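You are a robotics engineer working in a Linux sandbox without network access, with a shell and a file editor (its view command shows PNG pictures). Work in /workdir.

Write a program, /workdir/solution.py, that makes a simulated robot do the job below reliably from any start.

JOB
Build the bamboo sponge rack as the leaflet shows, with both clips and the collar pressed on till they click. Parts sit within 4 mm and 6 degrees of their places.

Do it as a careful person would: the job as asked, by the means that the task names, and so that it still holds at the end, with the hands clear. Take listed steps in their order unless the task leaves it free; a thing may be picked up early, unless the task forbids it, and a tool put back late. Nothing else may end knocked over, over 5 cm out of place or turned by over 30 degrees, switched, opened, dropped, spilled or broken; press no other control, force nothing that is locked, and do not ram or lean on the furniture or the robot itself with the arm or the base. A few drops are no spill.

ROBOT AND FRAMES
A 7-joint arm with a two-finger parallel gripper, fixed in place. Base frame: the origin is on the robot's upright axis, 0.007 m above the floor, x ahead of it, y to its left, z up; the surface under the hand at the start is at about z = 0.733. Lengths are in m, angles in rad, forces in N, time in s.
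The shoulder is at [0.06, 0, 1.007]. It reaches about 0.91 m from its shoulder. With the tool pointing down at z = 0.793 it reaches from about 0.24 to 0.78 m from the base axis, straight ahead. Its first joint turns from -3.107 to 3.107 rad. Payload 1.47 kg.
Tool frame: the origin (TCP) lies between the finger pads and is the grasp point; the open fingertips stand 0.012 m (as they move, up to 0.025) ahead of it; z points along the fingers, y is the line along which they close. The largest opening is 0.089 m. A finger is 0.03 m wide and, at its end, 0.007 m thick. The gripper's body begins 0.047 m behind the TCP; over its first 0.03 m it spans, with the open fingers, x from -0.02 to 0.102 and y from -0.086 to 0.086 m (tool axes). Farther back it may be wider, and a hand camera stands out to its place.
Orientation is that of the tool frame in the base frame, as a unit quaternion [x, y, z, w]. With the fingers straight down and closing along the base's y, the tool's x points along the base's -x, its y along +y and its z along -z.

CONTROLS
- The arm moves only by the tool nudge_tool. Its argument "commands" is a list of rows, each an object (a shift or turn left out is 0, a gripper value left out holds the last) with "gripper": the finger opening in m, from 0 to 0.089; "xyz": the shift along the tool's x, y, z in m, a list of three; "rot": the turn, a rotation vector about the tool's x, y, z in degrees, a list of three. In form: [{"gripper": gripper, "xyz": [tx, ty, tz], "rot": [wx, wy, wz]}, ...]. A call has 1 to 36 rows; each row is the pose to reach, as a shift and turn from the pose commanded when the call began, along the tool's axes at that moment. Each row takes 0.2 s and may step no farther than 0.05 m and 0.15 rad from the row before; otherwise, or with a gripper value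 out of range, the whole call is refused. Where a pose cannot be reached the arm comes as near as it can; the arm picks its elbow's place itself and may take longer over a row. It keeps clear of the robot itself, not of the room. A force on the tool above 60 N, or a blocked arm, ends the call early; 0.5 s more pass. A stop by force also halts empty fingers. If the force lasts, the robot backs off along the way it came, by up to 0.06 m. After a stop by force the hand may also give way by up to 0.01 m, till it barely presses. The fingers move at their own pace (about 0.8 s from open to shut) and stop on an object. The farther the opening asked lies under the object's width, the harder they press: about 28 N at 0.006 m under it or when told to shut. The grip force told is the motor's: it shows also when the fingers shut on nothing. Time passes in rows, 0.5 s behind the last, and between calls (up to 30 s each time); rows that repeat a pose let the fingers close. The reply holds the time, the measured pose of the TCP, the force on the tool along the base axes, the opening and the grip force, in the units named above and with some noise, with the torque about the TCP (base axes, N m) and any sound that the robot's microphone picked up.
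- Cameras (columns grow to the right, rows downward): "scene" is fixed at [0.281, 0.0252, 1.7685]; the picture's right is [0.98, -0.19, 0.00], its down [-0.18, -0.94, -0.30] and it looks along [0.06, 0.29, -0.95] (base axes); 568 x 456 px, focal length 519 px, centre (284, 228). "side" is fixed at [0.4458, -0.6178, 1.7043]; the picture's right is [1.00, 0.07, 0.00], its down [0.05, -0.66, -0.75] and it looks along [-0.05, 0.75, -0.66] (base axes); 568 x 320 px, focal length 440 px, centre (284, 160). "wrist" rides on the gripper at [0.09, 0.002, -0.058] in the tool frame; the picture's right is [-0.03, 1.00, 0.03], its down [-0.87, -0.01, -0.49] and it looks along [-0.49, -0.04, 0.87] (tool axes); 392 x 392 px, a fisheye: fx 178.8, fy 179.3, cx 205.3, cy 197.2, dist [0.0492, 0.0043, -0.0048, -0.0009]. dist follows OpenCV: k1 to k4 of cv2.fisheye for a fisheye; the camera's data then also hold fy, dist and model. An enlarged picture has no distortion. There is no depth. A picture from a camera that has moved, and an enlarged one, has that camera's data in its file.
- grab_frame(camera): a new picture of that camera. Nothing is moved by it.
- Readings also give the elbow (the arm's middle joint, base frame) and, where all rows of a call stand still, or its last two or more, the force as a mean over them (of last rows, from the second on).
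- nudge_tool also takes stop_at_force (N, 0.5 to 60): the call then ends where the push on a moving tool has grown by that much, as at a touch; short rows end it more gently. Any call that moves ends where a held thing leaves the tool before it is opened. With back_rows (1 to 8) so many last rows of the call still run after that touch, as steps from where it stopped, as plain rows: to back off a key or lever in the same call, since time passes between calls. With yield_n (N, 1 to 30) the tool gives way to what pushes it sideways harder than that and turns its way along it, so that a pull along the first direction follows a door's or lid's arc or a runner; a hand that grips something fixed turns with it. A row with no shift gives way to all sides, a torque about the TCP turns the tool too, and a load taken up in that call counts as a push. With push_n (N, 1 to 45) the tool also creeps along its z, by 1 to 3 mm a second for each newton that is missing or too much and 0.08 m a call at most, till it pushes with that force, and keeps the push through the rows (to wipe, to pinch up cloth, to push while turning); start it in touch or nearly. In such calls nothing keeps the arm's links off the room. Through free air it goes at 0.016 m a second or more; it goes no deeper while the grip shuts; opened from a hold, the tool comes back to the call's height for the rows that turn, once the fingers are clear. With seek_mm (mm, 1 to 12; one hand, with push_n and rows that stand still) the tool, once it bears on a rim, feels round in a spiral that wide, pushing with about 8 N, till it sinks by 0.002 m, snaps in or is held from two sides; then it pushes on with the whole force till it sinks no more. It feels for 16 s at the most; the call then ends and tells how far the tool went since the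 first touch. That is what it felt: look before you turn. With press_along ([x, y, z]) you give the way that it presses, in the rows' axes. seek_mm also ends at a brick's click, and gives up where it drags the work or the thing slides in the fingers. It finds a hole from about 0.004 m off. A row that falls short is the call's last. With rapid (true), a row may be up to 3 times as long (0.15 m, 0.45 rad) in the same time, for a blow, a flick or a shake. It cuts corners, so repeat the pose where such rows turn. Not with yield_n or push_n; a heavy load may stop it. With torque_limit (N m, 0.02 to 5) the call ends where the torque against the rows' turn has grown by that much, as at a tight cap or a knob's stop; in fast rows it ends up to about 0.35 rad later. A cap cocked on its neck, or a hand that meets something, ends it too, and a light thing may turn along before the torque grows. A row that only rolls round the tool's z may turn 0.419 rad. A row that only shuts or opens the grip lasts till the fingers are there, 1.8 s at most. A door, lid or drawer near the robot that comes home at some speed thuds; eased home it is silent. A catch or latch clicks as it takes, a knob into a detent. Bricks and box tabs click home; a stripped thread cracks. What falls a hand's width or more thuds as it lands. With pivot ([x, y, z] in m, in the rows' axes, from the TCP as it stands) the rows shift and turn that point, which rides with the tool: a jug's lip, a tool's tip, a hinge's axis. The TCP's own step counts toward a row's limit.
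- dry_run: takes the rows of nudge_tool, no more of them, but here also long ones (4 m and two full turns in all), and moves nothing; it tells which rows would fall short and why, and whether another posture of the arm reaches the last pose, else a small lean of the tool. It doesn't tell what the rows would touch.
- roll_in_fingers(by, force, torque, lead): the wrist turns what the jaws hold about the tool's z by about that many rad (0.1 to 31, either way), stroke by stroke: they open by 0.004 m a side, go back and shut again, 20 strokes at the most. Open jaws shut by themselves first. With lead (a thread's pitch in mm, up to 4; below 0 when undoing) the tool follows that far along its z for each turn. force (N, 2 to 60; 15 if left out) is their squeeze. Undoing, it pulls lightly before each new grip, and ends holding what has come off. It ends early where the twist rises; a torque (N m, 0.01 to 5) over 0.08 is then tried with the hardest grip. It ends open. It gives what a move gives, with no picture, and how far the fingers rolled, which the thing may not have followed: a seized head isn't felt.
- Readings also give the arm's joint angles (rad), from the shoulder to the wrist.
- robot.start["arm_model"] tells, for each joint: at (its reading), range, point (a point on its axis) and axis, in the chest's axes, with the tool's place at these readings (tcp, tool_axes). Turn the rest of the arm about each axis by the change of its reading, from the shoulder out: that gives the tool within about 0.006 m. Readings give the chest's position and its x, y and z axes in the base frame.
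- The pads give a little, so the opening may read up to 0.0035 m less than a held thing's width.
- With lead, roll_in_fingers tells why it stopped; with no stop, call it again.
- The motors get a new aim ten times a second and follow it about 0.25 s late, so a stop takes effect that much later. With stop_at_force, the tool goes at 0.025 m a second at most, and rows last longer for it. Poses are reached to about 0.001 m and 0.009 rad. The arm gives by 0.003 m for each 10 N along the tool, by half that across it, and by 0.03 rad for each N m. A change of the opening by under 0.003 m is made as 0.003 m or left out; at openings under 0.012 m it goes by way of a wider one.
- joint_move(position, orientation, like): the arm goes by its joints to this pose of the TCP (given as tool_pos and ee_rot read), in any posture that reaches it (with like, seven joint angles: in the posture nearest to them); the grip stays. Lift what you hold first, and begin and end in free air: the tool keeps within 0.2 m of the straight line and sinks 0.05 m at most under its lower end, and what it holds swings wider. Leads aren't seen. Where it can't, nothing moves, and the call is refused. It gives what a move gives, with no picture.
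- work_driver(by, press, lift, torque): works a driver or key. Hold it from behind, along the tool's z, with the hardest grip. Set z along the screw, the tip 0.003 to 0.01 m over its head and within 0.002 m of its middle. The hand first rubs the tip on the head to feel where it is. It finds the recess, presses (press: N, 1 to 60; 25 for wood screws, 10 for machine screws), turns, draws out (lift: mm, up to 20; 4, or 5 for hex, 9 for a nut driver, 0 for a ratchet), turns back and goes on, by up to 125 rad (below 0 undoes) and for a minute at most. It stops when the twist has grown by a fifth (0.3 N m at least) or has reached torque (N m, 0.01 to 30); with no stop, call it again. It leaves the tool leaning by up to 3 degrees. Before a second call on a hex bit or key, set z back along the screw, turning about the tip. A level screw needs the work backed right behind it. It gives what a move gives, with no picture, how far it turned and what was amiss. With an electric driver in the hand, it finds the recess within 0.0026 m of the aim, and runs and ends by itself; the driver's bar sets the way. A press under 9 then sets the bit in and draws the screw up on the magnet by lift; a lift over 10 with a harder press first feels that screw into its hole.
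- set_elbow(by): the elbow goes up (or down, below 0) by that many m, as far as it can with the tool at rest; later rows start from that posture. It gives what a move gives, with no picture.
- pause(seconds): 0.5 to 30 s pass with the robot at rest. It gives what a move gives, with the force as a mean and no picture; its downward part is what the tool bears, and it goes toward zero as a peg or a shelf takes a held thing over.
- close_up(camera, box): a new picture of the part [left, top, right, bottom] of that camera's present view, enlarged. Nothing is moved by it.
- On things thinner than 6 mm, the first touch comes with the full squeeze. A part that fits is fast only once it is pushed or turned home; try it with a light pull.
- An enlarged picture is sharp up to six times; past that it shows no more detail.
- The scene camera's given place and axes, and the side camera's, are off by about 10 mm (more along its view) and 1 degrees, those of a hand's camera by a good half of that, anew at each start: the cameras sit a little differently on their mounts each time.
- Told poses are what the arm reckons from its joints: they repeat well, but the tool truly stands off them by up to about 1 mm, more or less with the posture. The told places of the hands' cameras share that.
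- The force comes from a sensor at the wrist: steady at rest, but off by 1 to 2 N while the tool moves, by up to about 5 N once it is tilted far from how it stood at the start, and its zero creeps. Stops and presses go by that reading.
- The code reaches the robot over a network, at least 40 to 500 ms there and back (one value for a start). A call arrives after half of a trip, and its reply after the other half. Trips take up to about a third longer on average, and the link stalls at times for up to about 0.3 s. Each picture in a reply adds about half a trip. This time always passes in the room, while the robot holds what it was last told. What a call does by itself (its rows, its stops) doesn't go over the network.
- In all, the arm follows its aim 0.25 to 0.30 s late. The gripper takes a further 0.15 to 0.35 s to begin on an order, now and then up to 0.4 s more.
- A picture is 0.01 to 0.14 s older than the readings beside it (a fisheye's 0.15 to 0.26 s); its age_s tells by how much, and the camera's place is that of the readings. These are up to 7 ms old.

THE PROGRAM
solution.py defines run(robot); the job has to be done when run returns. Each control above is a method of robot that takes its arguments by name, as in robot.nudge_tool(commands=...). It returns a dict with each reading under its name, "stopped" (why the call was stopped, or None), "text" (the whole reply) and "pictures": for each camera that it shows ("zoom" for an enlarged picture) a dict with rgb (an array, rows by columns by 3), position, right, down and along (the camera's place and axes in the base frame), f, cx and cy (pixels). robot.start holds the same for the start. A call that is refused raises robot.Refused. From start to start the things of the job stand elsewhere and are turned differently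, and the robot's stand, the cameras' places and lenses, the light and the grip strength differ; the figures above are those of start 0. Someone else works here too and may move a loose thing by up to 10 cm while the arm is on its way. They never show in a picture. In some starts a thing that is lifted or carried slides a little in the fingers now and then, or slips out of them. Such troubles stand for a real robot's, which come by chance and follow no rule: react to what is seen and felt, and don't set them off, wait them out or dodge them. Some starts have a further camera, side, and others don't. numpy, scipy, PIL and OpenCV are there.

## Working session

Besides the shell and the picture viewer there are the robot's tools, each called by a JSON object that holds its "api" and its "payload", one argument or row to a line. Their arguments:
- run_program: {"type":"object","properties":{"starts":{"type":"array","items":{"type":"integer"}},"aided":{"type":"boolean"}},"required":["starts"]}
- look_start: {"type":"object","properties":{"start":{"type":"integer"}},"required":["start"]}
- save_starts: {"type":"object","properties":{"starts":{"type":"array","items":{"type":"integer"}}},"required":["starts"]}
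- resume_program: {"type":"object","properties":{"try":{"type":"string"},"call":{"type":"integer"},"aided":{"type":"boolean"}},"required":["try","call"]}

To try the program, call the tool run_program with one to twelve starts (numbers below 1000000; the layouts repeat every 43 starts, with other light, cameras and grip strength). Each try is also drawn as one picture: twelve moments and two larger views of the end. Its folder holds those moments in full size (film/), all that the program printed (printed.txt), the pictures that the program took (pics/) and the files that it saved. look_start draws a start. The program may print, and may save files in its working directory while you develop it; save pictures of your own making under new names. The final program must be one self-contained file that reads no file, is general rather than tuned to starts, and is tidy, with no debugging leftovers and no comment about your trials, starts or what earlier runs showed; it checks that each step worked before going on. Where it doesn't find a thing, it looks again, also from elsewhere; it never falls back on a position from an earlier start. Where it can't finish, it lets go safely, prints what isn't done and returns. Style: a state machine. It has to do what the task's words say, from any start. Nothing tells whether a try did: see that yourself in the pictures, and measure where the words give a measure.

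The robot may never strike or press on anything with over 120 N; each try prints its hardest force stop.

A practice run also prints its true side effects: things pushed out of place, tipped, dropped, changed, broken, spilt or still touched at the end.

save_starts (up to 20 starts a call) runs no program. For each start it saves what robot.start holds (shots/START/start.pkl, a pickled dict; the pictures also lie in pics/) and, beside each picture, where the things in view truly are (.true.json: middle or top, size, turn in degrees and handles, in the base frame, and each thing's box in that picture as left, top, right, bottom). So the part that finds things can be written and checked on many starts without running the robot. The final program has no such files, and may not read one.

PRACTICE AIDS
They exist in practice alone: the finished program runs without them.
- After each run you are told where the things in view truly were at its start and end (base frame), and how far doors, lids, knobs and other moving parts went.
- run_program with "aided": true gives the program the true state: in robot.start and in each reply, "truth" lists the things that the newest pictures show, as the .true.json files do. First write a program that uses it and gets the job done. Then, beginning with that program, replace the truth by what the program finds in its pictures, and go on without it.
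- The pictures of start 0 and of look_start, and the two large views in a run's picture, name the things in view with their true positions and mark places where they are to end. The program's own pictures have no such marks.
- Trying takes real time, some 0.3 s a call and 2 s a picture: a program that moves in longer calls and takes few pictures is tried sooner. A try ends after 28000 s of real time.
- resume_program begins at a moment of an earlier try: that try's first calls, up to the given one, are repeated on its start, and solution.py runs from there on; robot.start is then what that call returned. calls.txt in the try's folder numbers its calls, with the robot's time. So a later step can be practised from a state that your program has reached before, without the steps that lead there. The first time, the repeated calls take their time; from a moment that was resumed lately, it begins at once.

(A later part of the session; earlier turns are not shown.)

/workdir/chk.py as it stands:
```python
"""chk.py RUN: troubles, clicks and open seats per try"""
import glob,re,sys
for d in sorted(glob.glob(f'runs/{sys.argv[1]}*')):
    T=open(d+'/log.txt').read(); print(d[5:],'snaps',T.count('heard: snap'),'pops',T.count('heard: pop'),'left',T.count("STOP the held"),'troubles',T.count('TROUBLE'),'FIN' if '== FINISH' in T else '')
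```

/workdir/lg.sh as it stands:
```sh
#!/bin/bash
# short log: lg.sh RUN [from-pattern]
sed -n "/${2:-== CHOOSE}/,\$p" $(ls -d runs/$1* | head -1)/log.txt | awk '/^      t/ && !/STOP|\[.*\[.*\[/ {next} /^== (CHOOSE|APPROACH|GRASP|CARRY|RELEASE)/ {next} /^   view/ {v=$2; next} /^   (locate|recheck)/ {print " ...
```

{"api": "run_program", "payload": {
  "starts": [28,113,70,27,66,71,69,72,73,68,64,65]
}}

```text
start 28: the program ran to its end; ended at 991 s after 789 calls; force stops 0; side effects: none; picture: runs/045_start28/film.png
truly, at the start (base frame, m): end panel middle [0.502, -0.261, 0.816], turned 83.0 degrees; end panel middle [0.496, -0.308, 0.816], turned 83.0 degrees; slat middle [0.499, 0.105, 0.76], turned 173.0 degrees; slat middle [0.504, 0.144, 0.76], turned 173.0 degrees; slat middle [0.409, 0.214, 0.76], turned 171.0 degrees; slat middle [0.513, 0.222, 0.76], turned 173.0 degrees; cloth rail middle [0.452, 0.325, 0.747], turned 161.0 degrees; brush holder middle [0.524, -0.401, 0.795], turned 173.0 degrees; scourer holder middle [0.431, -0.372, 0.77], turned -16.0 degrees; rail clip middle [0.46, -0.431, 0.758], turned -95.0 degrees; rail clip middle [0.349, -0.103, 0.758], turned -28.0 degrees; brush collar middle [0.312, -0.396, 0.759], turned -139.0 degrees; rack base middle [0.468, -0.074, 0.765], turned -97.0 degrees; rack parts board middle [0.477, -0.075, 0.752], turned -97.0 degrees; rack leaflet middle [0.763, -0.175, 0.872], turned -91.0 degrees
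truly, at the end (base frame, m): end panel middle [0.483, 0.045, 0.829], turned -97.0 degrees; end panel middle [0.464, -0.113, 0.829], turned -97.0 degrees; slat middle [0.465, -0.034, 0.805], turned 83.0 degrees; slat middle [0.49, -0.037, 0.805], turned 83.0 degrees; slat middle [0.439, -0.03, 0.805], turned 83.0 degrees; slat middle [0.413, -0.027, 0.805], turned 83.0 degrees; cloth rail middle [0.528, -0.041, 0.88], turned 83.0 degrees; brush holder middle [0.496, -0.183, 0.808], turned 163.0 degrees; scourer holder middle [0.416, -0.173, 0.783], turned -14.0 degrees; rail clip middle [0.519, -0.12, 0.895], turned -97.0 degrees; rail clip middle [0.538, 0.038, 0.895], turned 83.0 degrees; brush collar middle [0.496, -0.183, 0.853], turned -80.0 degrees; rack base middle [0.468, -0.074, 0.765], turned -97.0 degrees; rack parts board middle [0.477, -0.075, 0.752], turned -97.0 degrees
Could not bring it over its goal: the arm was held up.
Could not go over the part and look at it: the scourer holder is no longer there.
real 1245 troubles 2 open 0

start 113: the program ran to its end; ended at 962 s after 600 calls; force stops 0; side effects: none; picture: runs/045_start113/film.png
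truly, at the start (base frame, m): end panel middle [0.637, 0.228, 0.819], turned 132.0 degrees; end panel middle [0.67, 0.191, 0.819], turned 132.0 degrees; slat middle [0.339, 0.481, 0.76], turned -138.0 degrees; slat middle [0.311, 0.512, 0.76], turned -138.0 degrees; slat middle [0.283, 0.543, 0.76], turned -138.0 degrees; slat middle [0.255, 0.574, 0.76], turned -138.0 degrees; cloth rail middle [0.217, 0.664, 0.753], turned -97.0 degrees; brush holder middle [0.71, 0.157, 0.796], turned 114.0 degrees; scourer holder middle [0.58, 0.418, 0.77], turned -147.0 degrees; rail clip middle [0.581, 0.019, 0.757], turned 65.0 degrees; rail clip middle [0.342, 0.258, 0.757], turned -37.0 degrees; brush collar middle [0.656, 0.084, 0.758], turned 95.0 degrees; rack base middle [0.462, 0.331, 0.765], turned -48.0 degrees; rack parts board middle [0.47, 0.338, 0.751], turned -48.0 degrees
truly, at the end (base frame, m): end panel middle [0.377, 0.426, 0.833], turned -48.0 degrees; end panel middle [0.491, 0.301, 0.833], turned -48.0 degrees; slat middle [0.447, 0.376, 0.808], turned -48.0 degrees; slat middle [0.426, 0.357, 0.808], turned 132.0 degrees; slat middle [0.406, 0.338, 0.808], turned 132.0 degrees; slat middle [0.386, 0.319, 0.808], turned 132.0 degrees; cloth rail middle [0.477, 0.402, 0.887], turned 133.0 degrees; brush holder middle [0.569, 0.277, 0.81], turned 149.0 degrees; scourer holder middle [0.505, 0.22, 0.784], turned -125.0 degrees; rail clip middle [0.534, 0.34, 0.903], turned 132.0 degrees; rail clip middle [0.42, 0.465, 0.903], turned -48.0 degrees; brush collar middle [0.569, 0.277, 0.859], turned 117.0 degrees
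Could not bring it over its goal: the hand met something on its way down.
real 1103 troubles 1 open 0

start 70: the program ran to its end; ended at 1052 s after 600 calls; force stops 0; side effects: none; picture: runs/045_start70/film.png
truly, at the start (base frame, m): end panel middle [0.637, 0.228, 0.819], turned 132.0 degrees; end panel middle [0.67, 0.191, 0.819], turned 132.0 degrees; slat middle [0.34, 0.481, 0.76], turned -138.0 degrees; slat middle [0.312, 0.512, 0.76], turned -138.0 degrees; slat middle [0.284, 0.543, 0.76], turned -138.0 degrees; slat middle [0.256, 0.574, 0.76], turned -138.0 degrees; cloth rail middle [0.217, 0.664, 0.753], turned -97.0 degrees; brush holder middle [0.71, 0.157, 0.796], turned 114.0 degrees; scourer holder middle [0.581, 0.418, 0.77], turned -147.0 degrees; rail clip middle [0.581, 0.019, 0.757], turned 65.0 degrees; rail clip middle [0.343, 0.258, 0.757], turned -37.0 degrees; brush collar middle [0.656, 0.084, 0.758], turned 95.0 degrees; rack base middle [0.463, 0.331, 0.765], turned -48.0 degrees; rack parts board middle [0.47, 0.338, 0.751], turned -48.0 degrees
truly, at the end (base frame, m): end panel middle [0.378, 0.426, 0.833], turned -48.0 degrees; end panel middle [0.491, 0.301, 0.833], turned -48.0 degrees; slat middle [0.448, 0.375, 0.808], turned 132.0 degrees; slat middle [0.427, 0.357, 0.808], turned 132.0 degrees; slat middle [0.407, 0.338, 0.808], turned 132.0 degrees; slat middle [0.386, 0.32, 0.808], turned 132.0 degrees; cloth rail middle [0.478, 0.403, 0.887], turned 132.0 degrees; brush holder middle [0.569, 0.278, 0.81], turned 128.0 degrees; scourer holder middle [0.507, 0.22, 0.784], turned 156.0 degrees; rail clip middle [0.535, 0.34, 0.903], turned 132.0 degrees; rail clip middle [0.421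, 0.465, 0.903], turned -48.0 degrees; brush collar middle [0.569, 0.278, 0.859], turned 101.0 degrees
real 1264 troubles 0 open 0

start 27: the program ran to its end; ended at 1025 s after 664 calls; force stops 0; side effects: none; picture: runs/045_start27/film.png
truly, at the start (base frame, m): end panel middle [0.637, 0.228, 0.819], turned 132.0 degrees; end panel middle [0.67, 0.191, 0.819], turned 132.0 degrees; slat middle [0.339, 0.481, 0.76], turned -138.0 degrees; slat middle [0.311, 0.512, 0.76], turned -138.0 degrees; slat middle [0.283, 0.543, 0.76], turned -138.0 degrees; slat middle [0.255, 0.574, 0.76], turned -138.0 degrees; cloth rail middle [0.217, 0.664, 0.753], turned -97.0 degrees; brush holder middle [0.71, 0.157, 0.796], turned 114.0 degrees; scourer holder middle [0.58, 0.418, 0.77], turned -147.0 degrees; rail clip middle [0.581, 0.019, 0.757], turned 65.0 degrees; rail clip middle [0.342, 0.258, 0.757], turned -37.0 degrees; brush collar middle [0.656, 0.084, 0.758], turned 95.0 degrees; rack base middle [0.462, 0.331, 0.765], turned -48.0 degrees; rack parts board middle [0.47, 0.338, 0.751], turned -48.0 degrees
truly, at the end (base frame, m): end panel middle [0.377, 0.426, 0.833], turned -48.0 degrees; end panel middle [0.491, 0.3, 0.833], turned -48.0 degrees; slat middle [0.447, 0.375, 0.808], turned 132.0 degrees; slat middle [0.427, 0.356, 0.808], turned 132.0 degrees; slat middle [0.406, 0.338, 0.808], turned 132.0 degrees; slat middle [0.385, 0.319, 0.808], turned 132.0 degrees; cloth rail middle [0.477, 0.402, 0.887], turned 132.0 degrees; brush holder middle [0.57, 0.278, 0.81], turned 137.0 degrees; scourer holder middle [0.505, 0.22, 0.784], turned -137.0 degrees; rail clip middle [0.534, 0.339, 0.903], turned 132.0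 degrees; rail clip middle [0.421, 0.465, 0.903], turned -48.0 degrees; brush collar middle [0.57, 0.278, 0.859], turned 106.0 degrees
Could not go over the part and look at it: the rail clip is no longer there.
real 1252 troubles 1 open 0

start 66: the program ran to its end; ended at 1223 s after 768 calls; force stops 0; side effects: none; picture: runs/045_start66/film.png
truly, at the start (base frame, m): end panel middle [0.554, -0.138, 0.819], turned 94.0 degrees; end panel middle [0.552, -0.163, 0.819], turned 96.0 degrees; slat middle [0.594, 0.193, 0.762], turned -92.0 degrees; slat middle [0.457, 0.294, 0.762], turned -174.0 degrees; slat middle [0.431, 0.485, 0.757], turned 153.0 degrees; slat middle [0.448, 0.375, 0.762], turned -174.0 degrees; cloth rail middle [0.444, 0.416, 0.76], turned -174.0 degrees; brush holder middle [0.639, -0.252, 0.797], turned -158.0 degrees; scourer holder middle [0.522, -0.29, 0.772], turned 0.0 degrees; rail clip middle [0.373, -0.127, 0.759], turned 57.0 degrees; rail clip middle [0.341, -0.222, 0.749], turned 175.0 degrees; brush collar middle [0.56, -0.201, 0.76], turned -12.0 degrees
truly, at the end (base frame, m): end panel middle [0.458, 0.189, 0.833], turned -84.0 degrees; end panel middle [0.475, 0.026, 0.833], turned -84.0 degrees; slat middle [0.431, 0.104, 0.808], turned -84.0 degrees; slat middle [0.484, 0.109, 0.808], turned 96.0 degrees; slat middle [0.404, 0.101, 0.808], turned 96.0 degrees; slat middle [0.457, 0.106, 0.808], turned 96.0 degrees; cloth rail middle [0.523, 0.113, 0.886], turned 96.0 degrees; brush holder middle [0.523, -0.037, 0.811], turned -114.0 degrees; scourer holder middle [0.441, -0.046, 0.785], turned 32.0 degrees; rail clip middle [0.515, 0.195, 0.901], turned 96.0 degrees; rail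 clip middle [0.532, 0.031, 0.901], turned 96.0 degrees; brush collar middle [0.523, -0.037, 0.858], turned 1.0 degrees
Could not bring it over its goal: the arm was held up.
Could not take the part and lift it: the slat did not come up.
real 1427 troubles 2 open 0

start 71: the program ran to its end; ended at 836 s after 651 calls; force stops 0; side effects: none; picture: runs/045_start71/film.png
truly, at the start (base frame, m): end panel middle [0.502, -0.261, 0.816], turned 83.0 degrees; end panel middle [0.496, -0.308, 0.816], turned 83.0 degrees; slat middle [0.499, 0.105, 0.76], turned 173.0 degrees; slat middle [0.504, 0.144, 0.76], turned 173.0 degrees; slat middle [0.409, 0.214, 0.76], turned 171.0 degrees; slat middle [0.513, 0.222, 0.76], turned 173.0 degrees; cloth rail middle [0.452, 0.325, 0.747], turned 161.0 degrees; brush holder middle [0.524, -0.401, 0.795], turned 173.0 degrees; scourer holder middle [0.431, -0.372, 0.77], turned -16.0 degrees; rail clip middle [0.46, -0.431, 0.758], turned -95.0 degrees; rail clip middle [0.349, -0.103, 0.758], turned -28.0 degrees; brush collar middle [0.312, -0.396, 0.759], turned -139.0 degrees; rack base middle [0.468, -0.074, 0.765], turned -97.0 degrees; rack parts board middle [0.477, -0.075, 0.752], turned -97.0 degrees; rack leaflet middle [0.763, -0.175, 0.872], turned -91.0 degrees
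truly, at the end (base frame, m): end panel middle [0.483, 0.045, 0.829], turned -97.0 degrees; end panel middle [0.464, -0.113, 0.829], turned -97.0 degrees; slat middle [0.464, -0.033, 0.805], turned 83.0 degrees; slat middle [0.49, -0.037, 0.805], turned 83.0 degrees; slat middle [0.438, -0.03, 0.805], turned 83.0 degrees; slat middle [0.412, -0.027, 0.805], turned 83.0 degrees; cloth rail middle [0.528, -0.041, 0.88], turned 83.0 degrees; brush holder middle [0.496, -0.183, 0.808], turned -154.0 degrees; scourer holder middle [0.417, -0.173, 0.783], turned 6.0 degrees; rail clip middle [0.519, -0.12, 0.895], turned -97.0 degrees; rail clip middle [0.537, 0.038, 0.895], turned 83.0 degrees; brush collar middle [0.496, -0.183, 0.853], turned -125.0 degrees; rack base middle [0.468, -0.074, 0.765], turned -97.0 degrees; rack parts board middle [0.477, -0.075, 0.752], turned -97.0 degrees
real 1165 troubles 0 open 0

start 69: the program ran to its end; ended at 1060 s after 602 calls; force stops 0; side effects: none; picture: runs/045_start69/film.png
truly, at the start (base frame, m): end panel middle [0.526, -0.26, 0.815], turned 90.0 degrees; end panel middle [0.517, -0.288, 0.815], turned 87.0 degrees; slat middle [0.617, 0.087, 0.761], turned -114.0 degrees; slat middle [0.491, 0.175, 0.761], turned 178.0 degrees; slat middle [0.494, 0.198, 0.761], turned 177.0 degrees; slat middle [0.496, 0.236, 0.761], turned 177.0 degrees; cloth rail middle [0.557, 0.309, 0.754], turned -169.0 degrees; brush holder middle [0.607, -0.329, 0.795], turned -119.0 degrees; scourer holder middle [0.496, -0.397, 0.77], turned -28.0 degrees; rail clip middle [0.345, -0.074, 0.758], turned -155.0 degrees; rail clip middle [0.39, -0.238, 0.758], turned 112.0 degrees; brush collar middle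 [0.4, -0.388, 0.759], turned -141.0 degrees; rack base middle [0.472, -0.06, 0.766], turned -93.0 degrees; rack parts board middle [0.481, -0.06, 0.753], turned -93.0 degrees; rack leaflet middle [0.807, -0.041, 0.872], turned -97.0 degrees
truly, at the end (base frame, m): end panel middle [0.471, -0.099, 0.828], turned -93.0 degrees; end panel middle [0.479, 0.059, 0.828], turned -93.0 degrees; slat middle [0.492, -0.021, 0.805], turned -93.0 degrees; slat middle [0.44, -0.019, 0.805], turned 87.0 degrees; slat middle [0.414, -0.018, 0.805], turned 87.0 degrees; slat middle [0.466, -0.02, 0.805], turned 87.0 degrees; cloth rail middle [0.529, -0.022, 0.879], turned 87.0 degrees; brush holder middle [0.507, -0.165, 0.808], turned -128.0 degrees; scourer holder middle [0.428, -0.161, 0.783], turned 11.0 degrees; rail clip middle [0.533, 0.056, 0.894], turned -93.0 degrees; rail clip middle [0.526, -0.101, 0.894], turned 88.0 degrees; brush collar middle [0.507, -0.165, 0.852], turned -87.0 degrees; rack base middle [0.473, -0.06, 0.766], turned -93.0 degrees; rack parts board middle [0.482, -0.06, 0.753], turned -93.0 degrees
Could not take the part and lift it: the fingers missed the rail clip.
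real 1157 troubles 1 open 0

start 72: the program ran to its end; ended at 964 s after 592 calls; force stops 0; side effects: none; picture: runs/045_start72/film.png
truly, at the start (base frame, m): end panel middle [0.508, 0.374, 0.827], turned 141.0 degrees; end panel middle [0.545, 0.344, 0.827], turned 141.0 degrees; slat middle [0.395, 0.58, 0.77], turned -30.0 degrees; slat middle [0.153, 0.596, 0.77], turned -129.0 degrees; slat middle [0.121, 0.621, 0.77], turned -129.0 degrees; slat middle [0.09, 0.646, 0.77], turned -129.0 degrees; cloth rail middle [0.017, 0.704, 0.756], turned 46.0 degrees; brush holder middle [0.579, 0.273, 0.805], turned 159.0 degrees; scourer holder middle [0.537, 0.209, 0.78], turned -167.0 degrees; rail clip middle [0.508, 0.44, 0.767], turned -138.0 degrees; rail clip middle [0.456, 0.216, 0.767], turned -26.0 degrees; brush collar middle [0.29, 0.291, 0.764], turned 11.0 degrees
truly, at the end (base frame, m): end panel middle [0.229, 0.524, 0.84], turned -39.0 degrees; end panel middle [0.357, 0.421, 0.84], turned -39.0 degrees; slat middle [0.304, 0.486, 0.816], turned -39.0 degrees; slat middle [0.288, 0.465, 0.816], turned 141.0 degrees; slat middle [0.27, 0.444, 0.816], turned 141.0 degrees; slat middle [0.254, 0.423, 0.816], turned 141.0 degrees; cloth rail middle [0.329, 0.517, 0.893], turned -39.0 degrees; brush holder middle [0.436, 0.411, 0.818], turned -175.0 degrees; scourer holder middle [0.384, 0.346, 0.793], turned -121.0 degrees; rail clip middle [0.393, 0.466, 0.909], turned -39.0 degrees; rail clip middle [0.265, 0.568, 0.909], turned -38.0 degrees; brush collar middle [0.436, 0.411, 0.865], turned -105.0 degrees
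real 1064 troubles 0 open 0

start 73: the program ran to its end; ended at 782 s after 591 calls; force stops 0; side effects: none; picture: runs/045_start73/film.png
truly, at the start (base frame, m): end panel middle [0.543, 0.239, 0.819], turned 129.0 degrees; end panel middle [0.573, 0.201, 0.819], turned 129.0 degrees; slat middle [0.267, 0.505, 0.761], turned -141.0 degrees; slat middle [0.241, 0.537, 0.761], turned -141.0 degrees; slat middle [0.213, 0.547, 0.761], turned -142.0 degrees; slat middle [0.266, 0.627, 0.761], turned -146.0 degrees; cloth rail middle [0.087, 0.6, 0.757], turned -59.0 degrees; brush holder middle [0.472, 0.063, 0.797], turned 160.0 degrees; scourer holder middle [0.583, 0.112, 0.771], turned 4.0 degrees; rail clip middle [0.547, 0.372, 0.759], turned 88.0 degrees; rail clip middle [0.358, 0.187, 0.759], turned 58.0 degrees; brush collar middle [0.507, -0.018, 0.759], turned -123.0 degrees; rack base middle [0.378, 0.351, 0.766], turned -51.0 degrees; rack parts board middle [0.386, 0.357, 0.753], turned -51.0 degrees
truly, at the end (base frame, m): end panel middle [0.3, 0.449, 0.833], turned -51.0 degrees; end panel middle [0.404, 0.319, 0.833], turned -51.0 degrees; slat middle [0.366, 0.396, 0.808], turned 129.0 degrees; slat middle [0.324, 0.361, 0.808], turned 129.0 degrees; slat middle [0.302, 0.344, 0.808], turned 129.0 degrees; slat middle [0.345, 0.378, 0.808], turned 129.0 degrees; cloth rail middle [0.397, 0.42, 0.886], turned -51.0 degrees; brush holder middle [0.48, 0.292, 0.811], turned -174.0 degrees; scourer holder middle [0.414, 0.239, 0.785], turned 30.0 degrees; rail clip middle [0.345, 0.485, 0.902], turned 129.0 degrees; rail clip middle [0.449, 0.355, 0.902], turned 129.0 degrees; brush collar middle [0.48,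 0.292, 0.858], turned -76.0 degrees; rack base middle [0.378, 0.351, 0.766], turned -51.0 degrees; rack parts board middle [0.386, 0.357, 0.753], turned -51.0 degrees
real 976 troubles 0 open 0

start 68: the program ran to its end; ended at 896 s after 665 calls; force stops 0; side effects: none; picture: runs/045_start68/film.png
truly, at the start (base frame, m): end panel middle [0.547, -0.208, 0.817], turned 91.0 degrees; end panel middle [0.545, -0.278, 0.817], turned 89.0 degrees; slat middle [0.493, 0.159, 0.762], turned -179.0 degrees; slat middle [0.492, 0.198, 0.762], turned -179.0 degrees; slat middle [0.491, 0.238, 0.762], turned -179.0 degrees; slat middle [0.49, 0.277, 0.762], turned -179.0 degrees; cloth rail middle [0.534, 0.399, 0.755], turned -133.0 degrees; brush holder middle [0.595, -0.362, 0.796], turned -37.0 degrees; scourer holder middle [0.499, -0.348, 0.771], turned 51.0 degrees; rail clip middle [0.615, -0.128, 0.759], turned -20.0 degrees; rail clip middle [0.419, -0.337, 0.759], turned 125.0 degrees; brush collar middle [0.354, -0.386, 0.756], turned 117.0 degrees; rack base middle [0.487, -0.025, 0.767], turned -89.0 degrees; rack parts board middle [0.496, -0.025, 0.753], turned -89.0 degrees; rack leaflet middle [0.823, -0.097, 0.873], turned -80.0 degrees
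truly, at the end (base frame, m): end panel middle [0.486, 0.095, 0.831], turned -89.0 degrees; end panel middle [0.489, -0.065, 0.831], turned -89.0 degrees; slat middle [0.505, 0.015, 0.807], turned -89.0 degrees; slat middle [0.478, 0.015, 0.807], turned 91.0 degrees; slat middle [0.451, 0.015, 0.807], turned 91.0 degrees; slat middle [0.426, 0.014, 0.807], turned 91.0 degrees; cloth rail middle [0.543, 0.016, 0.882], turned -89.0 degrees; brush holder middle [0.53, -0.13, 0.809], turned 23.0 degrees; scourer holder middle [0.449, -0.131, 0.785], turned 74.0 degrees; rail clip middle [0.541, 0.096, 0.898], turned 91.0 degrees; rail clip middle [0.545, -0.064, 0.898], turned 92.0 degrees; brush collar middle [0.53, -0.13, 0.855], turned -157.0 degrees; rack base middle [0.488, -0.025, 0.767], turned -89.0 degrees; rack parts board middle [0.497, -0.025, 0.753], turned -89.0 degrees
real 1283 troubles 0 open 0

start 64: the program ran to its end; ended at 904 s after 591 calls; force stops 0; side effects: none; picture: runs/045_start64/film.png
truly, at the start (base frame, m): end panel middle [0.664, 0.248, 0.825], turned 129.0 degrees; end panel middle [0.695, 0.211, 0.825], turned 129.0 degrees; slat middle [0.392, 0.512, 0.768], turned -141.0 degrees; slat middle [0.366, 0.543, 0.768], turned -141.0 degrees; slat middle [0.341, 0.575, 0.768], turned -141.0 degrees; slat middle [0.316, 0.606, 0.768], turned -141.0 degrees; cloth rail middle [0.201, 0.636, 0.761], turned -103.0 degrees; brush holder middle [0.764, 0.211, 0.803], turned -141.0 degrees; scourer holder middle [0.699, 0.103, 0.778], turned 123.0 degrees; rail clip middle [0.649, 0.382, 0.765], turned -51.0 degrees; rail clip middle [0.511, 0.141, 0.765], turned 155.0 degrees; brush collar middle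 [0.649, 0.049, 0.766], turned 11.0 degrees; rack base middle [0.502, 0.359, 0.773], turned -51.0 degrees; rack parts board middle [0.509, 0.365, 0.759], turned -51.0 degrees
truly, at the end (base frame, m): end panel middle [0.425, 0.456, 0.839], turned -51.0 degrees; end panel middle [0.528, 0.327, 0.839], turned -51.0 degrees; slat middle [0.49, 0.403, 0.814], turned -51.0 degrees; slat middle [0.469, 0.386, 0.814], turned 129.0 degrees; slat middle [0.448, 0.369, 0.814], turned 129.0 degrees; slat middle [0.427, 0.352, 0.814], turned 129.0 degrees; cloth rail middle [0.521, 0.427, 0.891], turned -51.0 degrees; brush holder middle [0.602, 0.301, 0.817], turned -112.0 degrees; scourer holder middle [0.537, 0.248, 0.791], turned 160.0 degrees; rail clip middle [0.572, 0.363, 0.907], turned -51.0 degrees; rail clip middle [0.469, 0.491, 0.907], turned 129.0 degrees; brush collar middle [0.602, 0.301, 0.864], turned 58.0 degrees
real 1070 troubles 0 open 0

start 65: the program ran to its end; ended at 1178 s after 818 calls; force stops 0; side effects: none; picture: runs/045_start65/film.png
truly, at the start (base frame, m): end panel middle [0.573, 0.279, 0.807], turned 134.0 degrees; end panel middle [0.605, 0.246, 0.807], turned 134.0 degrees; slat middle [0.272, 0.517, 0.753], turned -132.0 degrees; slat middle [0.465, 0.534, 0.742], turned 134.0 degrees; slat middle [0.236, 0.564, 0.753], turned -136.0 degrees; slat middle [0.182, 0.72, 0.742], turned -126.0 degrees; cloth rail middle [0.181, 0.621, 0.751], turned -136.0 degrees; brush holder middle [0.696, 0.163, 0.787], turned -116.0 degrees; scourer holder middle [0.501, 0.115, 0.762], turned -103.0 degrees; rail clip middle [0.257, 0.356, 0.75], turned -128.0 degrees; rail clip middle [0.565, 0.383, 0.75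], turned 169.0 degrees; brush collar middle [0.55, 0.072, 0.751], turned -111.0 degrees; rack base middle [0.408, 0.371, 0.757], turned -46.0 degrees; rack parts board middle [0.414, 0.378, 0.744], turned -46.0 degrees
truly, at the end (base frame, m): end panel middle [0.328, 0.459, 0.82], turned -46.0 degrees; end panel middle [0.435, 0.344, 0.82], turned -46.0 degrees; slat middle [0.394, 0.413, 0.797], turned 133.0 degrees; slat middle [0.375, 0.395, 0.797], turned 133.0 degrees; slat middle [0.356, 0.377, 0.797], turned 133.0 degrees; slat middle [0.338, 0.359, 0.797], turned 133.0 degrees; cloth rail middle [0.421, 0.439, 0.871], turned 133.0 degrees; brush holder middle [0.51, 0.325, 0.8], turned -114.0 degrees; scourer holder middle [0.451, 0.27, 0.775], turned -92.0 degrees; rail clip middle [0.367, 0.496, 0.886], turned -46.0 degrees; rail clip middle [0.475, 0.382, 0.886], turned 134.0 degrees; brush collar middle [0.51, 0.325, 0.845], turned -104.0 degrees
Could not line it up with its seat and let it in: the slat does not go in.
real 1533 troubles 1 open 0
```

```bash
cd /workdir; python3 chk.py 045 2>&1 | cut -c1-200 | head -40; cat tr.sh; ./tr.sh 045_start113 | cut -c1-200 | tail -14
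```

```text
045_start113 snaps 3 pops 0 left 0 troubles 1 FIN
045_start27 snaps 3 pops 0 left 0 troubles 1 FIN
045_start28 snaps 3 pops 0 left 1 troubles 2 FIN
045_start64 snaps 3 pops 0 left 0 troubles 0 FIN
045_start65 snaps 3 pops 0 left 0 troubles 1 FIN
045_start66 snaps 4 pops 1 left 1 troubles 2 FIN
045_start68 snaps 3 pops 0 left 0 troubles 0 FIN
045_start69 snaps 3 pops 0 left 0 troubles 1 FIN
045_start70 snaps 3 pops 0 left 0 troubles 0 FIN
045_start71 snaps 3 pops 0 left 0 troubles 0 FIN
045_start72 snaps 4 pops 1 left 0 troubles 0 FIN
045_start73 snaps 4 pops 1 left 0 troubles 0 FIN
#!/bin/bash
# lines before each trouble: tr.sh RUN [n]
./lg.sh $1 ORIENT | grep -v "follow\|verify\|recheck .*holder" | awk -v n=${2:-5} '/PLAN/{p=$0} {b[NR]=$0} /TROUBLE/{print "--" p; for(i=NR-n;i<NR;i++) if (b[i]!=p) print b[i]}' | cut -c1-150
-- PLAN scourer holder seat 9 cost 0.1 from [15.6 145.8 20.5] to [111.8 -42.8 34.8] w 50 open 66 lean [0. 0.] tcp [-0. 0. 18.6]
 drift rail clip -0.3
 drift rail clip 1.1
 board [0.53, 0.53, 0.26, 0.21, 0.31, 0.19, 0.22] 
 t 718.4 at [111.9 -42.6 169.3] F [0.4 0.6 -0.3] w 39.6 STOP stopped in row 6: the held thing left the tool 
```

```bash
cd /workdir && cat src/k_job.py
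```

```text
# ---------------------------------------------------------------------------------------- the job

class State(enum.Enum):
    """Each state is run by the method of Job that has its name, which returns the next state."""
    ORIENT = "find the base and calibrate the cameras on it"
    SURVEY = "find the loose parts"
    CHOOSE = "plan the next move"
    APPROACH = "go over the part and look at it"
    DRAG = "slide it out of a tight spot"
    GRASP = "take the part and lift it"
    CARRY = "bring it over its goal"
    INSERT = "line it up with its seat and let it in"
    SET_DOWN = "stand it on a free spot"
    RELEASE = "let go and draw back"
    CHECK = "see that the part sits in its seat"
    TRUE_UP = "see that the rail lies in the middle"
    NUDGE = "pinch the rail back to the middle"
    MAKE_ROOM = "pinch the rail's far end, to get its cap from under the clip"
    RUSH = "press the clip before the rail slides back"
    REFASTEN = "press a part again that may have come off"
    PRESS = "press the part till it clicks"
    INSPECT = "look over the finished rack"
    RECOVER = "get clear after a step that failed"
    GIVE_UP = "let go safely"
    FINISH = "take the hand away and report"
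    DONE = "return"


MOST_MOVES, MOST_TROUBLES, MOST_PRESSES, MOST_POPS, MOST_NUDGES, MOST_INSPECTIONS = 70, 25, 4, 8, 4, 4

# The offsets in millimetres at which a part is tried in its seat, one after the other.
FEELERS = [(0, 0), (0, 0), (1.2, 1.2), (-1.2, -1.2), (1.2, -1.2), (-1.2, 1.2), (2.2, 0), (-2.2, 0)]

# A survey's rounds: the wrist camera's stations (x, y in the rack's millimetres) and its yaws there.
ROUNDS = [([(-310, 10), (0, 10), (290, 10)], (90, 60, 120, 0, 180, 30, 150)),
          ([(300, 0), (0, 0), (-300, 0)], (170, 140, 200, 10, 60)),
          ([(-420, 100), (-330, -140), (0, -120), (0, 120), (330, -140), (400, 100)], (10, 40, -20, 90, 170))]
RAIL_ENDS = [(np.mean(SLOTS) + side * RAIL_END, 0) for side in (-1, 1)]


class Job:
    """The state machine."""

    def __init__(self, robot):
        self.arm = Arm(robot)
        camera = camera_pose(self.arm.frames["scene"])
        self.middle = camera[:3, 3] + camera[:3, 2] * (ROUGH_BOARD - camera[2, 3]) / camera[2, 2]
        self.adopt(World(pose(self.middle), USUAL_SCALE))
        self.plan = self.origin = None          # the move at hand, and where its part was taken from
        self.early, self.seat_views = [], []    # parts to move before the rack hems them in; views of the seat
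        self.oriented = self.stale = False      # stale: something may have moved since the last survey
        self.sequel = self.side = None          # the state that follows the truing; the end of the rail at hand
        self.stroke = None                      # how far past a clip's top the hand was sent when one last clicked
        self.moves = self.troubles = self.tries = self.nudges = self.inspections = 0

    def adopt(self, world):
        self.world, self.mover, self.planner = world, Mover(self.arm, world), Planner(self.arm, world)

    def run(self):
        state = State.ORIENT
        while state is not State.DONE:
            state = self.step(state)

    def step(self, state):
        try:
            return getattr(self, state.name.lower())()
        except (Trouble, self.arm.robot.Refused, ValueError, cv2.error) as trouble:
            print(f"Could not {state.value}: {trouble}.")
            self.troubles += 1
            ending = {State.GIVE_UP: State.FINISH, State.FINISH: State.DONE}
            return ending.get(state, State.RECOVER if self.troubles < MOST_TROUBLES else State.GIVE_UP)

    # Steps that the states share

    def overview(self, camera, low, high, tiles):
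        """Wide views of a part of the table, with their cameras corrected on the base and the board."""
        views = self.arm.look(camera, [self.world.spot(*corner) for corner in itertools.product(*zip(low, high))],
                              0.03, tiles)
        for view in views:
            self.world.register(view)
        return views

    def look_around(self, area, stations, yaws):
        """The scene camera's view of an area, and the wrist camera's from some stations."""
        self.mover.stand_aside()
        self.follow_board()
        views = self.overview("scene", area.low, area.high, tiles=2 if area is RACK_AREA else 3)
        for station in np.array(stations):
            if self.mover.view(self.world.spot(*station), 0.36, yaws):
                views += self.overview("wrist", station - 200, station + 200, tiles=2)
        return views

    def hand_view(self, *poses):
        """A wrist view of the part at hand in some poses, and of what is around."""
        kind = self.plan.part.kind
        points = np.concatenate([carry(frame, kind.shape.corners) for frame in poses])
        views = self.arm.look("wrist", points, 0.03, tiles=2 if kind.shape.radius > 0.07 else 1)
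        if not views:
            raise Trouble(f"the {kind.name} is out of the wrist camera's sight")
        return views

    def holding(self):
        return self.mover.held is not None and abs(self.arm.opening - self.plan.width + MM) < 4 * MM

    def see_hold(self, views):
        """Measures how the part sits in the fingers; they leave it free only to slide and swing between them."""
        part, tool = self.plan.part, views[0].tool
        if not self.holding():
            raise Trouble(f"the {part.kind.name} has left the fingers")
        finds = []
        for slide, swing in ((1.2 * MM, 0.02), (5 * MM, 0.1), (10 * MM, 0.3)):
            finds.append(self.world.refit(part, tool @ self.mover.hold, views,
                                          [slide, 0.5 * MM, slide, 0.006, swing, 0.006], shifts=tool[:3, :3],
                                          turns=tool[:3, :3], pivot=tool[:3, 3], tries=int(20 * slide / MM)))
            if finds[-1].sure > 0.52:
                break
        best = max(finds[0]._replace(sure=1.1 * finds[0].sure), *finds, key=SURENESS)
        if best.sure < 0.25:
            raise Trouble(f"the {part.kind.name} is not to be made out in the fingers")
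        part.pose = part.kind.nearest(best.pose, tool @ self.mover.hold)
        self.mover.hold = inverse(tool) @ part.pose

    def see_seat(self, views):
        """The pose that the part is to have in its seat, as these and the last few views show the rack."""
        part, seat = self.plan.part, self.plan.seat
        self.seat_views = self.seat_views[:1] + self.seat_views[1:][-1:] + [view.behind(part.solid) for view in views]
        found = self.world.locate(seat, self.seat_views, part)
        if found.sure < 0.25:
            raise Trouble(f"the seat of the {part.kind.name} is not to be made out")
        return part.kind.nearest(found.pose, part.pose)

    def line_up(self):
        """The tool's pose that would put the held part in its seat, from one picture of the two."""
        views = self.hand_view(self.arm.aim @ self.mover.hold, self.plan.goal)
        self.see_hold(views)
        return self.see_seat(views) @ inverse(self.mover.hold)

    def sits(self, views):
        """Tells whether the views show the part in its seat, or ready to be pressed into it."""
        part = self.plan.part
        find, offset = self.world.compare(part, self.see_seat(views), views)
        part.pose = part.kind.nearest(find.pose, part.pose)
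        return find.sure > 0.3 and offset < part.kind.play

    def follow_board(self):
        """Tells whether the board has been moved; what stands or is to stand on it has then gone along."""
        world = self.world
        views = self.arm.look("scene", carry(world.rack, world.board.corners), 0.02)
        motion = world.board_motion(views[0]) if views else None
        if motion is None:
            return False
        if self.mover.held:
            self.plan = self.plan._replace(goal=world.taken_along(self.plan.goal, motion))
            self.origin = None if self.origin is None else world.taken_along(self.origin, motion)
        world.move_board(motion)
        self.stale = True
        return True

    def watch_tall_parts(self):
        """Notes if a part that stands in a carried one's way has been moved."""
        world = self.world
        tall = [part for part in world.loose(but=[self.plan.part])
                if part.solid.corners()[:, 2].max() > world.level + 0.03]
        if tall:
            points = np.concatenate([part.solid.corners() for part in tall])
            views = self.arm.look("scene", points) + self.arm.look("wrist", points)
            for part in tall if views else ():
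                world.recheck(part, views)
                self.stale |= part.pose is None

    def clicked(self):
        """Tells whether the part at hand has been heard to go home."""
        return self.plan.part.kind.clicks and self.arm.clicks > len(self.world.fastened())

    def hover_over(self, plan):
        """Goes over a part in its seat, with the fingers set for pressing it."""
        part = plan.part
        self.mover.travel(self.planner.hover(plan.goal @ inverse(plan.hold), part),
                          opening=part.kind.press_opening * self.world.scale)
        if self.follow_board():
            raise Trouble("the board has been moved")

    def bear_down(self, part, tool, run_up=()):
        """Presses on a part in its seat with the fingertips, and lifts them off."""
        arm, pops = self.arm, self.arm.pops
        part.presses += 1
        home = arm.press(shifted(tool, -3 * MM * Z), tool[2, 3] - part.kind.entry, PRESS_FORCE, run_up)
        arm.glide(shifted(tool, 0.02 * Z), 0.01)
        if home is not None and part.kind is self.world.clips[0].kind:
            self.stroke = home - tool[:3, 3]
        if arm.pops == pops:
            part.held_at = pops

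    def push_home(self, plan):
        self.hover_over(plan)
        hover = self.arm.aim
        tool = self.planner.fingertips_on(plan.part, hover)
        self.arm.move(shifted(tool, 0.02 * Z))
        self.bear_down(plan.part, tool)
        self.arm.move(hover)

    def may_press(self, part):
        return part.presses < MOST_PRESSES + min(self.arm.pops, MOST_POPS)

    def suspect(self):
        """The filled seat to press again after a pop. A part that is still fast bears that without a sound."""
        seats = self.world.fastened()
        doubtful = [seat for seat in seats if seat.part.held_at < self.arm.pops and self.may_press(seat.part)]
        return min(doubtful, key=lambda seat: seat.part.held_at) if doubtful and self.arm.clicks < len(seats) else None

    def side_to_press(self):
        """The end of the rail whose clip is about to be pressed, or 0."""
        due = self.sequel is State.PRESS and not self.clicked() and self.may_press(self.plan.part)
        return dict(zip(self.world.clips, (-1, 1))).get(self.suspect() or (self.plan.seat if due else None), 0)

    def pinch(self, side, tighter=0.0):
        """Shuts the fingers like a calliper on one end of the rack, which slides the cap in; tells if that was done."""
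        arm = self.arm
        tool, span = self.planner.calliper(side)
        if not span:
            return False
        hover = self.planner.above(tool, HOVER)
        self.mover.travel(hover, opening=span + CALLIPER_PLAY)
        if self.follow_board():
            raise Trouble("the board has been moved")
        if arm.glide(tool, 2 * CREEP, touch=6) or distance(arm.aim, tool) < 2 * MM:
            arm.grip(span - tighter, gently=True)
            return True
        arm.glide(hover, 0.01)
        return False

    def end_pinch(self):
        self.arm.grip(self.arm.opening + CALLIPER_PLAY)
        self.arm.glide(self.planner.above(self.arm.aim, HOVER), 0.01)

    def after_truing(self, state):
        """The state to go to in order to come to the given one with the rail in the middle."""
        self.sequel, self.nudges = state, 0
        return State.TRUE_UP if self.world.rail.part and any(map(self.world.occupant, self.world.clips)) else state

    # States

    def orient(self):
        arm = self.arm
        arm.errors = dict.fromkeys(arm.errors, np.eye(4))
        from_above = self.troubles % 2 and self.mover.view(self.middle, 0.5, range(0, 360, 45))
        if not from_above:
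            self.mover.stand_aside()
        self.adopt(World(sight_base(arm, "wrist" if from_above else "scene", self.middle), USUAL_SCALE))
        rack, scale, error, misfit = calibrate(gauge_base(arm, self.mover), gauge_fingers(arm))
        if misfit > 3:
            raise Trouble("the views of the base do not agree")
        self.adopt(World(rack, scale))
        self.mover.stand_aside()
        arm.errors = {"wrist": error, "scene": scene_error(arm, self.world)}
        behind = [self.world.spot(x, y, z) for x in (-340, 340) for y, z in ((150, 0), (460, 270))]
        self.world.find_leaflet(arm.look("scene", behind, 0, tiles=2))
        self.oriented = True
        return State.SURVEY

    def survey(self):
        world = self.world
        for effort, (stations, yaws) in enumerate(ROUNDS):
            area = WIDE_AREA if effort == 2 else WORK_AREA
            views = self.look_around(area, stations, yaws)
            if not effort:
                world.refresh(views)
            world.search(views, area)
            if len(world.known()) == len(world.parts):
                break
        self.early, self.stale = self.planner.hemmed_in(), False
        return State.CHOOSE

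    def choose(self):
        seats = self.world.open_seats()
        self.plan, self.seat_views, self.tries = None, [], 0
        self.moves += 1
        if self.moves > MOST_MOVES:
            return State.GIVE_UP
        if not seats:
            return State.INSPECT if self.inspections < MOST_INSPECTIONS else self.after_truing(State.FINISH)
        if self.stale:
            return State.SURVEY
        while self.early and not self.plan:
            self.plan = self.planner.to_free([self.early.pop()])
        self.plan = self.plan or self.planner.next_move(seats[0])
        if not self.plan:
            self.troubles += MOST_TROUBLES // 4
            raise Trouble(f"no {seats[0].kind.name} is to be had")
        return State.APPROACH

    def approach(self):
        plan, part = self.plan, self.plan.part
        expected = part.pose
        self.mover.travel(self.planner.hover(expected @ plan.grasp, part), opening=plan.opening)
        if self.follow_board():
            return State.CHOOSE
        self.watch_tall_parts()
        views = self.hand_view(expected)
        self.world.recheck(part, views)
        if part.pose is None:
            raise Trouble(f"the {part.kind.name} is no longer there")
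        if plan.seat and distance(part.pose, plan.goal) < 0.01 and (self.clicked() or self.sits(views)):
            return State.CHECK
        self.origin = part.pose = part.kind.nearest(part.pose, expected)
        if not within(part.pose, expected, 4 * MM, 6):
            part.surprises += 1
            part.failures += part.surprises > 2
            return State.CHOOSE
        return State.GRASP if plan.width else State.DRAG

    def drag(self):
        arm, plan, part = self.arm, self.plan, self.plan.part
        tool = part.pose @ plan.grasp
        arm.move(shifted(tool, 0.025 * way_out(tool)))
        arm.glide(shifted(tool, -5 * MM * way_out(tool)), CREEP, touch=4)
        arm.glide(shifted(arm.aim, -4 * MM * Z), CREEP)
        arm.glide(shifted(arm.aim, (plan.goal - part.pose)[:3, 3] * (1, 1, 0)), 2 * CREEP, touch=15)
        arm.glide(shifted(arm.aim, HOVER * Z), 0.01)
        part.pose, self.stale = plan.goal, True
        return State.CHOOSE

    def grasp(self):
        arm, plan, part = self.arm, self.plan, self.plan.part
        tool = part.pose @ plan.grasp
        arm.move(shifted(self.planner.hover(tool, part), -0.01 * way_out(tool)))
        if not arm.glide(tool, 2 * CREEP, touch=6):
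            arm.move(shifted(arm.aim, MM * Z))
            if distance(arm.aim, tool) > 4 * MM:
                raise Trouble(f"the fingers met something at the {part.kind.name}")
        arm.grip(plan.width - 0.01)
        self.mover.held, self.mover.hold = part, inverse(arm.aim) @ tool @ plan.hold
        if not self.holding():
            raise Trouble(f"the fingers missed the {part.kind.name}")
        if not arm.glide(shifted(arm.aim, 0.03 * Z), 3 * CREEP, touch=15):
            raise Trouble(f"the {part.kind.name} did not come up")
        return State.CARRY

    def carry(self):
        goal = shifted(self.plan.goal, (self.plan.part.kind.entry + 0.025) * Z)
        self.mover.travel(goal @ inverse(self.mover.hold))
        if self.follow_board():
            return State.CARRY
        return State.INSERT if self.plan.seat else State.SET_DOWN

    def insert(self):
        arm, part = self.arm, self.plan.part
        over = (part.kind.entry + 4 * MM) * Z
        goal = self.line_up()
        for _ in range(3):
            arm.glide(shifted(goal, over), 3 * CREEP, touch=6)
            goal = self.line_up()
            if within(arm.tool, shifted(goal, over), 1.5 * MM, 1):
                break
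        goal = shifted(goal, self.world.rack[:3, :2] @ FEELERS[self.tries] * MM)
        arm.move(shifted(goal, over - 2 * MM * Z), CREEP)
        arm.press(shifted(goal, -2 * MM * Z), goal[2, 3] + MM, SETTLE_FORCE)
        views = self.hand_view(arm.aim @ self.mover.hold)
        self.see_hold(views)
        if self.clicked() or (arm.tool[2, 3] < goal[2, 3] + 6.5 * MM and self.sits(views)):
            return State.RELEASE
        self.tries += 1
        arm.move(shifted(arm.aim, over), 3 * CREEP)
        if self.tries == len(FEELERS):
            raise Trouble(f"the {part.kind.name} does not go in")
        return State.INSERT

    def set_down(self):
        arm, part = self.arm, self.plan.part
        self.see_hold(self.hand_view(arm.aim @ self.mover.hold))
        goal = part.kind.nearest(self.plan.goal, part.pose) @ inverse(self.mover.hold)
        if arm.glide(shifted(goal, 0.006 * Z), 3 * CREEP, touch=5):
            arm.glide(shifted(goal, -0.02 * Z), CREEP / 2, touch=2.5)
        return State.RELEASE

    def release(self):
        arm, part = self.arm, self.plan.part
        part.pose = arm.tool @ self.mover.hold
        if distance(arm.aim, arm.tool) > 1.5 * MM:
            arm.move(arm.tool)
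        arm.grip(self.plan.width + PLAYS[-1])
        self.mover.held = None
        arm.glide(self.planner.hover(arm.aim, part), 0.006)
        return State.CHECK if self.plan.seat else State.CHOOSE

    def check(self):
        """From above, a part that stands proud can look seated; in doubt it is also looked at from a slant."""
        part, goal = self.plan.part, self.plan.goal
        proud = not part.kind.clicks and (part.pose - goal)[2, 3] > part.kind.play
        views = self.hand_view(part.pose)
        if not self.clicked() and (proud or not self.sits(views)):
            if self.mover.view(goal[:3, 3], 0.25, (-45, -135, 45, 135, 0, 180), leans=(-10, 0, 10)):
                views, self.seat_views = self.hand_view(part.pose, goal), []
            if not self.sits(views):
                raise Trouble(f"the {part.kind.name} is not in its seat")
        if self.world.hollowness(part, part.pose, views) < -0.5:
            raise Trouble(f"the {part.kind.name} is upside down")
        for seat in self.world.seats:
            if seat.part and seat.kind is part.kind and distance(seat.place, self.plan.seat.place) < 0.04:
                self.world.verify(seat, views)
                self.stale |= seat.part is None
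        if part.kind.clicks and not self.clicked() and part.presses < MOST_PRESSES:
            return self.after_truing(State.PRESS) if self.plan.seat in self.world.clips else State.PRESS
        if part.kind.clicks and not self.clicked():
            print(f"Not sure: a {part.kind.name} is in its place, but was not heard to click.")
        self.world.fill(self.plan.seat, part)
        return self.after_truing(State.CHOOSE)

    def true_up(self):
        """The rail is free to slide along itself; a cap can then lift a clip or tip a panel."""
        world, views = self.world, []
        for x, _ in RAIL_ENDS:
            if self.mover.view(world.spot(x, -22, 310), 0, ROUNDS[0][1], leans=(25, 35, 15, 45)):
                views += self.overview("wrist", (x - 130, -90), (x + 130, 150), tiles=2)
        if self.follow_board():
            return State.CHOOSE
        drift, near = world.rail_drift(views), self.side_to_press()
        if drift is None:
            self.side, needed = (-1) ** self.nudges, self.nudges < 2
        else:
            juts = {side: side * drift + max(0.0, -side * world.clip_drift(seat, views))
                    for side, seat in zip((-1, 1), world.clips)}
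            self.side = max(juts, key=juts.get)
            allowed = max(1.2 + 0.6 * self.nudges, 2.5 * abs(near)) * MM
            needed = juts[self.side] > allowed and self.nudges < MOST_NUDGES
        if needed:
            return State.NUDGE
        if near and (self.stroke is not None or world.cap_gap(near, drift, views) < 0.7 * MM):
            return State.MAKE_ROOM
        if self.suspect():
            return State.REFASTEN
        if self.arm.clicks < len(world.fastened()):
            print("Not sure: a clip or the collar is in its place, but was not heard to stay on.")
            self.arm.clicks = len(world.fastened())
        return self.sequel

    def nudge(self):
        self.nudges += 1
        if self.pinch(self.side):
            self.end_pinch()
        return State.TRUE_UP

    def make_room(self):
        near = self.side = self.side_to_press()
        bare = self.world.occupant(self.world.clips[near < 0]) is None
        if self.pinch(-near, (bare + 0.3 * min(self.arm.pops, 3)) * MM):
            if self.stroke is not None:
                return State.RUSH
            self.end_pinch()
        return State.REFASTEN if self.suspect() else self.sequel

    def rush(self):
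        arm, part = self.arm, self.world.occupant(self.world.clips[self.side > 0])
        tool = self.planner.fingertips_on(part, arm.aim)
        if not self.planner.has_room(tool, part):
            self.end_pinch()
            return State.REFASTEN if self.suspect() else self.sequel
        wide, over = arm.opening + PLAYS[0], shifted(tool, 0.025 * Z)
        out = pose(shifted(arm.aim, 0.05 * way_out(arm.aim))[:3, 3], tool[:3, :3])
        self.bear_down(part, tool, [(arm.aim, 0.02, wide), (out, 0.015, wide), (out, 0.02, wide), (over, 0.045, 0.0),
                                    (over, 0.02, 0.0), (tool, 0.007, 0.0), (shifted(tool, self.stroke), 0.005, 0.0)])
        return self.after_truing(self.sequel)

    def refasten(self):
        seat = self.suspect()
        plan = self.planner.to_seat(seat.part, seat)
        if plan:
            self.push_home(plan)
        else:
            seat.part.held_at = self.arm.pops
        return self.after_truing(self.sequel)

    def press(self):
        if self.clicked():
            self.hover_over(self.plan)
        else:
            self.push_home(self.plan)
        return State.CHECK

    def inspect(self):
        self.inspections += 1
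        self.world.refresh(self.look_around(RACK_AREA, RAIL_ENDS, ROUNDS[0][1]))
        return State.SURVEY if self.world.open_seats() else self.after_truing(State.FINISH)

    def recover(self):
        """A part that is still held goes back to where it was taken from, or else straight down."""
        plan, self.stale = self.plan, True
        if plan:
            plan.part.failures += 1
        if self.holding() and self.origin is not None:
            self.follow_board()
            self.plan, self.origin = plan._replace(goal=self.origin, seat=None), None
            self.arm.glide(shifted(self.arm.aim, 0.02 * Z), 3 * CREEP, touch=15)
            return State.CARRY
        self.let_go()
        return State.SURVEY if self.oriented else State.ORIENT

    def let_go(self):
        arm, part = self.arm, self.mover.held
        if part:
            self.mover.held = part.pose = None
            if arm.opening > max(self.plan.width - 0.007, 0.003):
                arm.glide(shifted(arm.aim, -0.3 * Z), 2 * CREEP, touch=4)
            arm.grip(max(self.plan.opening, arm.opening + PLAYS[-1]))
        arm.glide(shifted(arm.aim, 0.03 * way_out(arm.aim)), 3 * CREEP, touch=15)

    def give_up(self):
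        self.let_go()
        return State.FINISH

    def finish(self):
        for seat in self.world.open_seats():
            print(f"Not done: a {seat.kind.name} is not in its place.")
        self.mover.stand_aside()
        return State.DONE


def run(robot):
    Job(robot).run()
```

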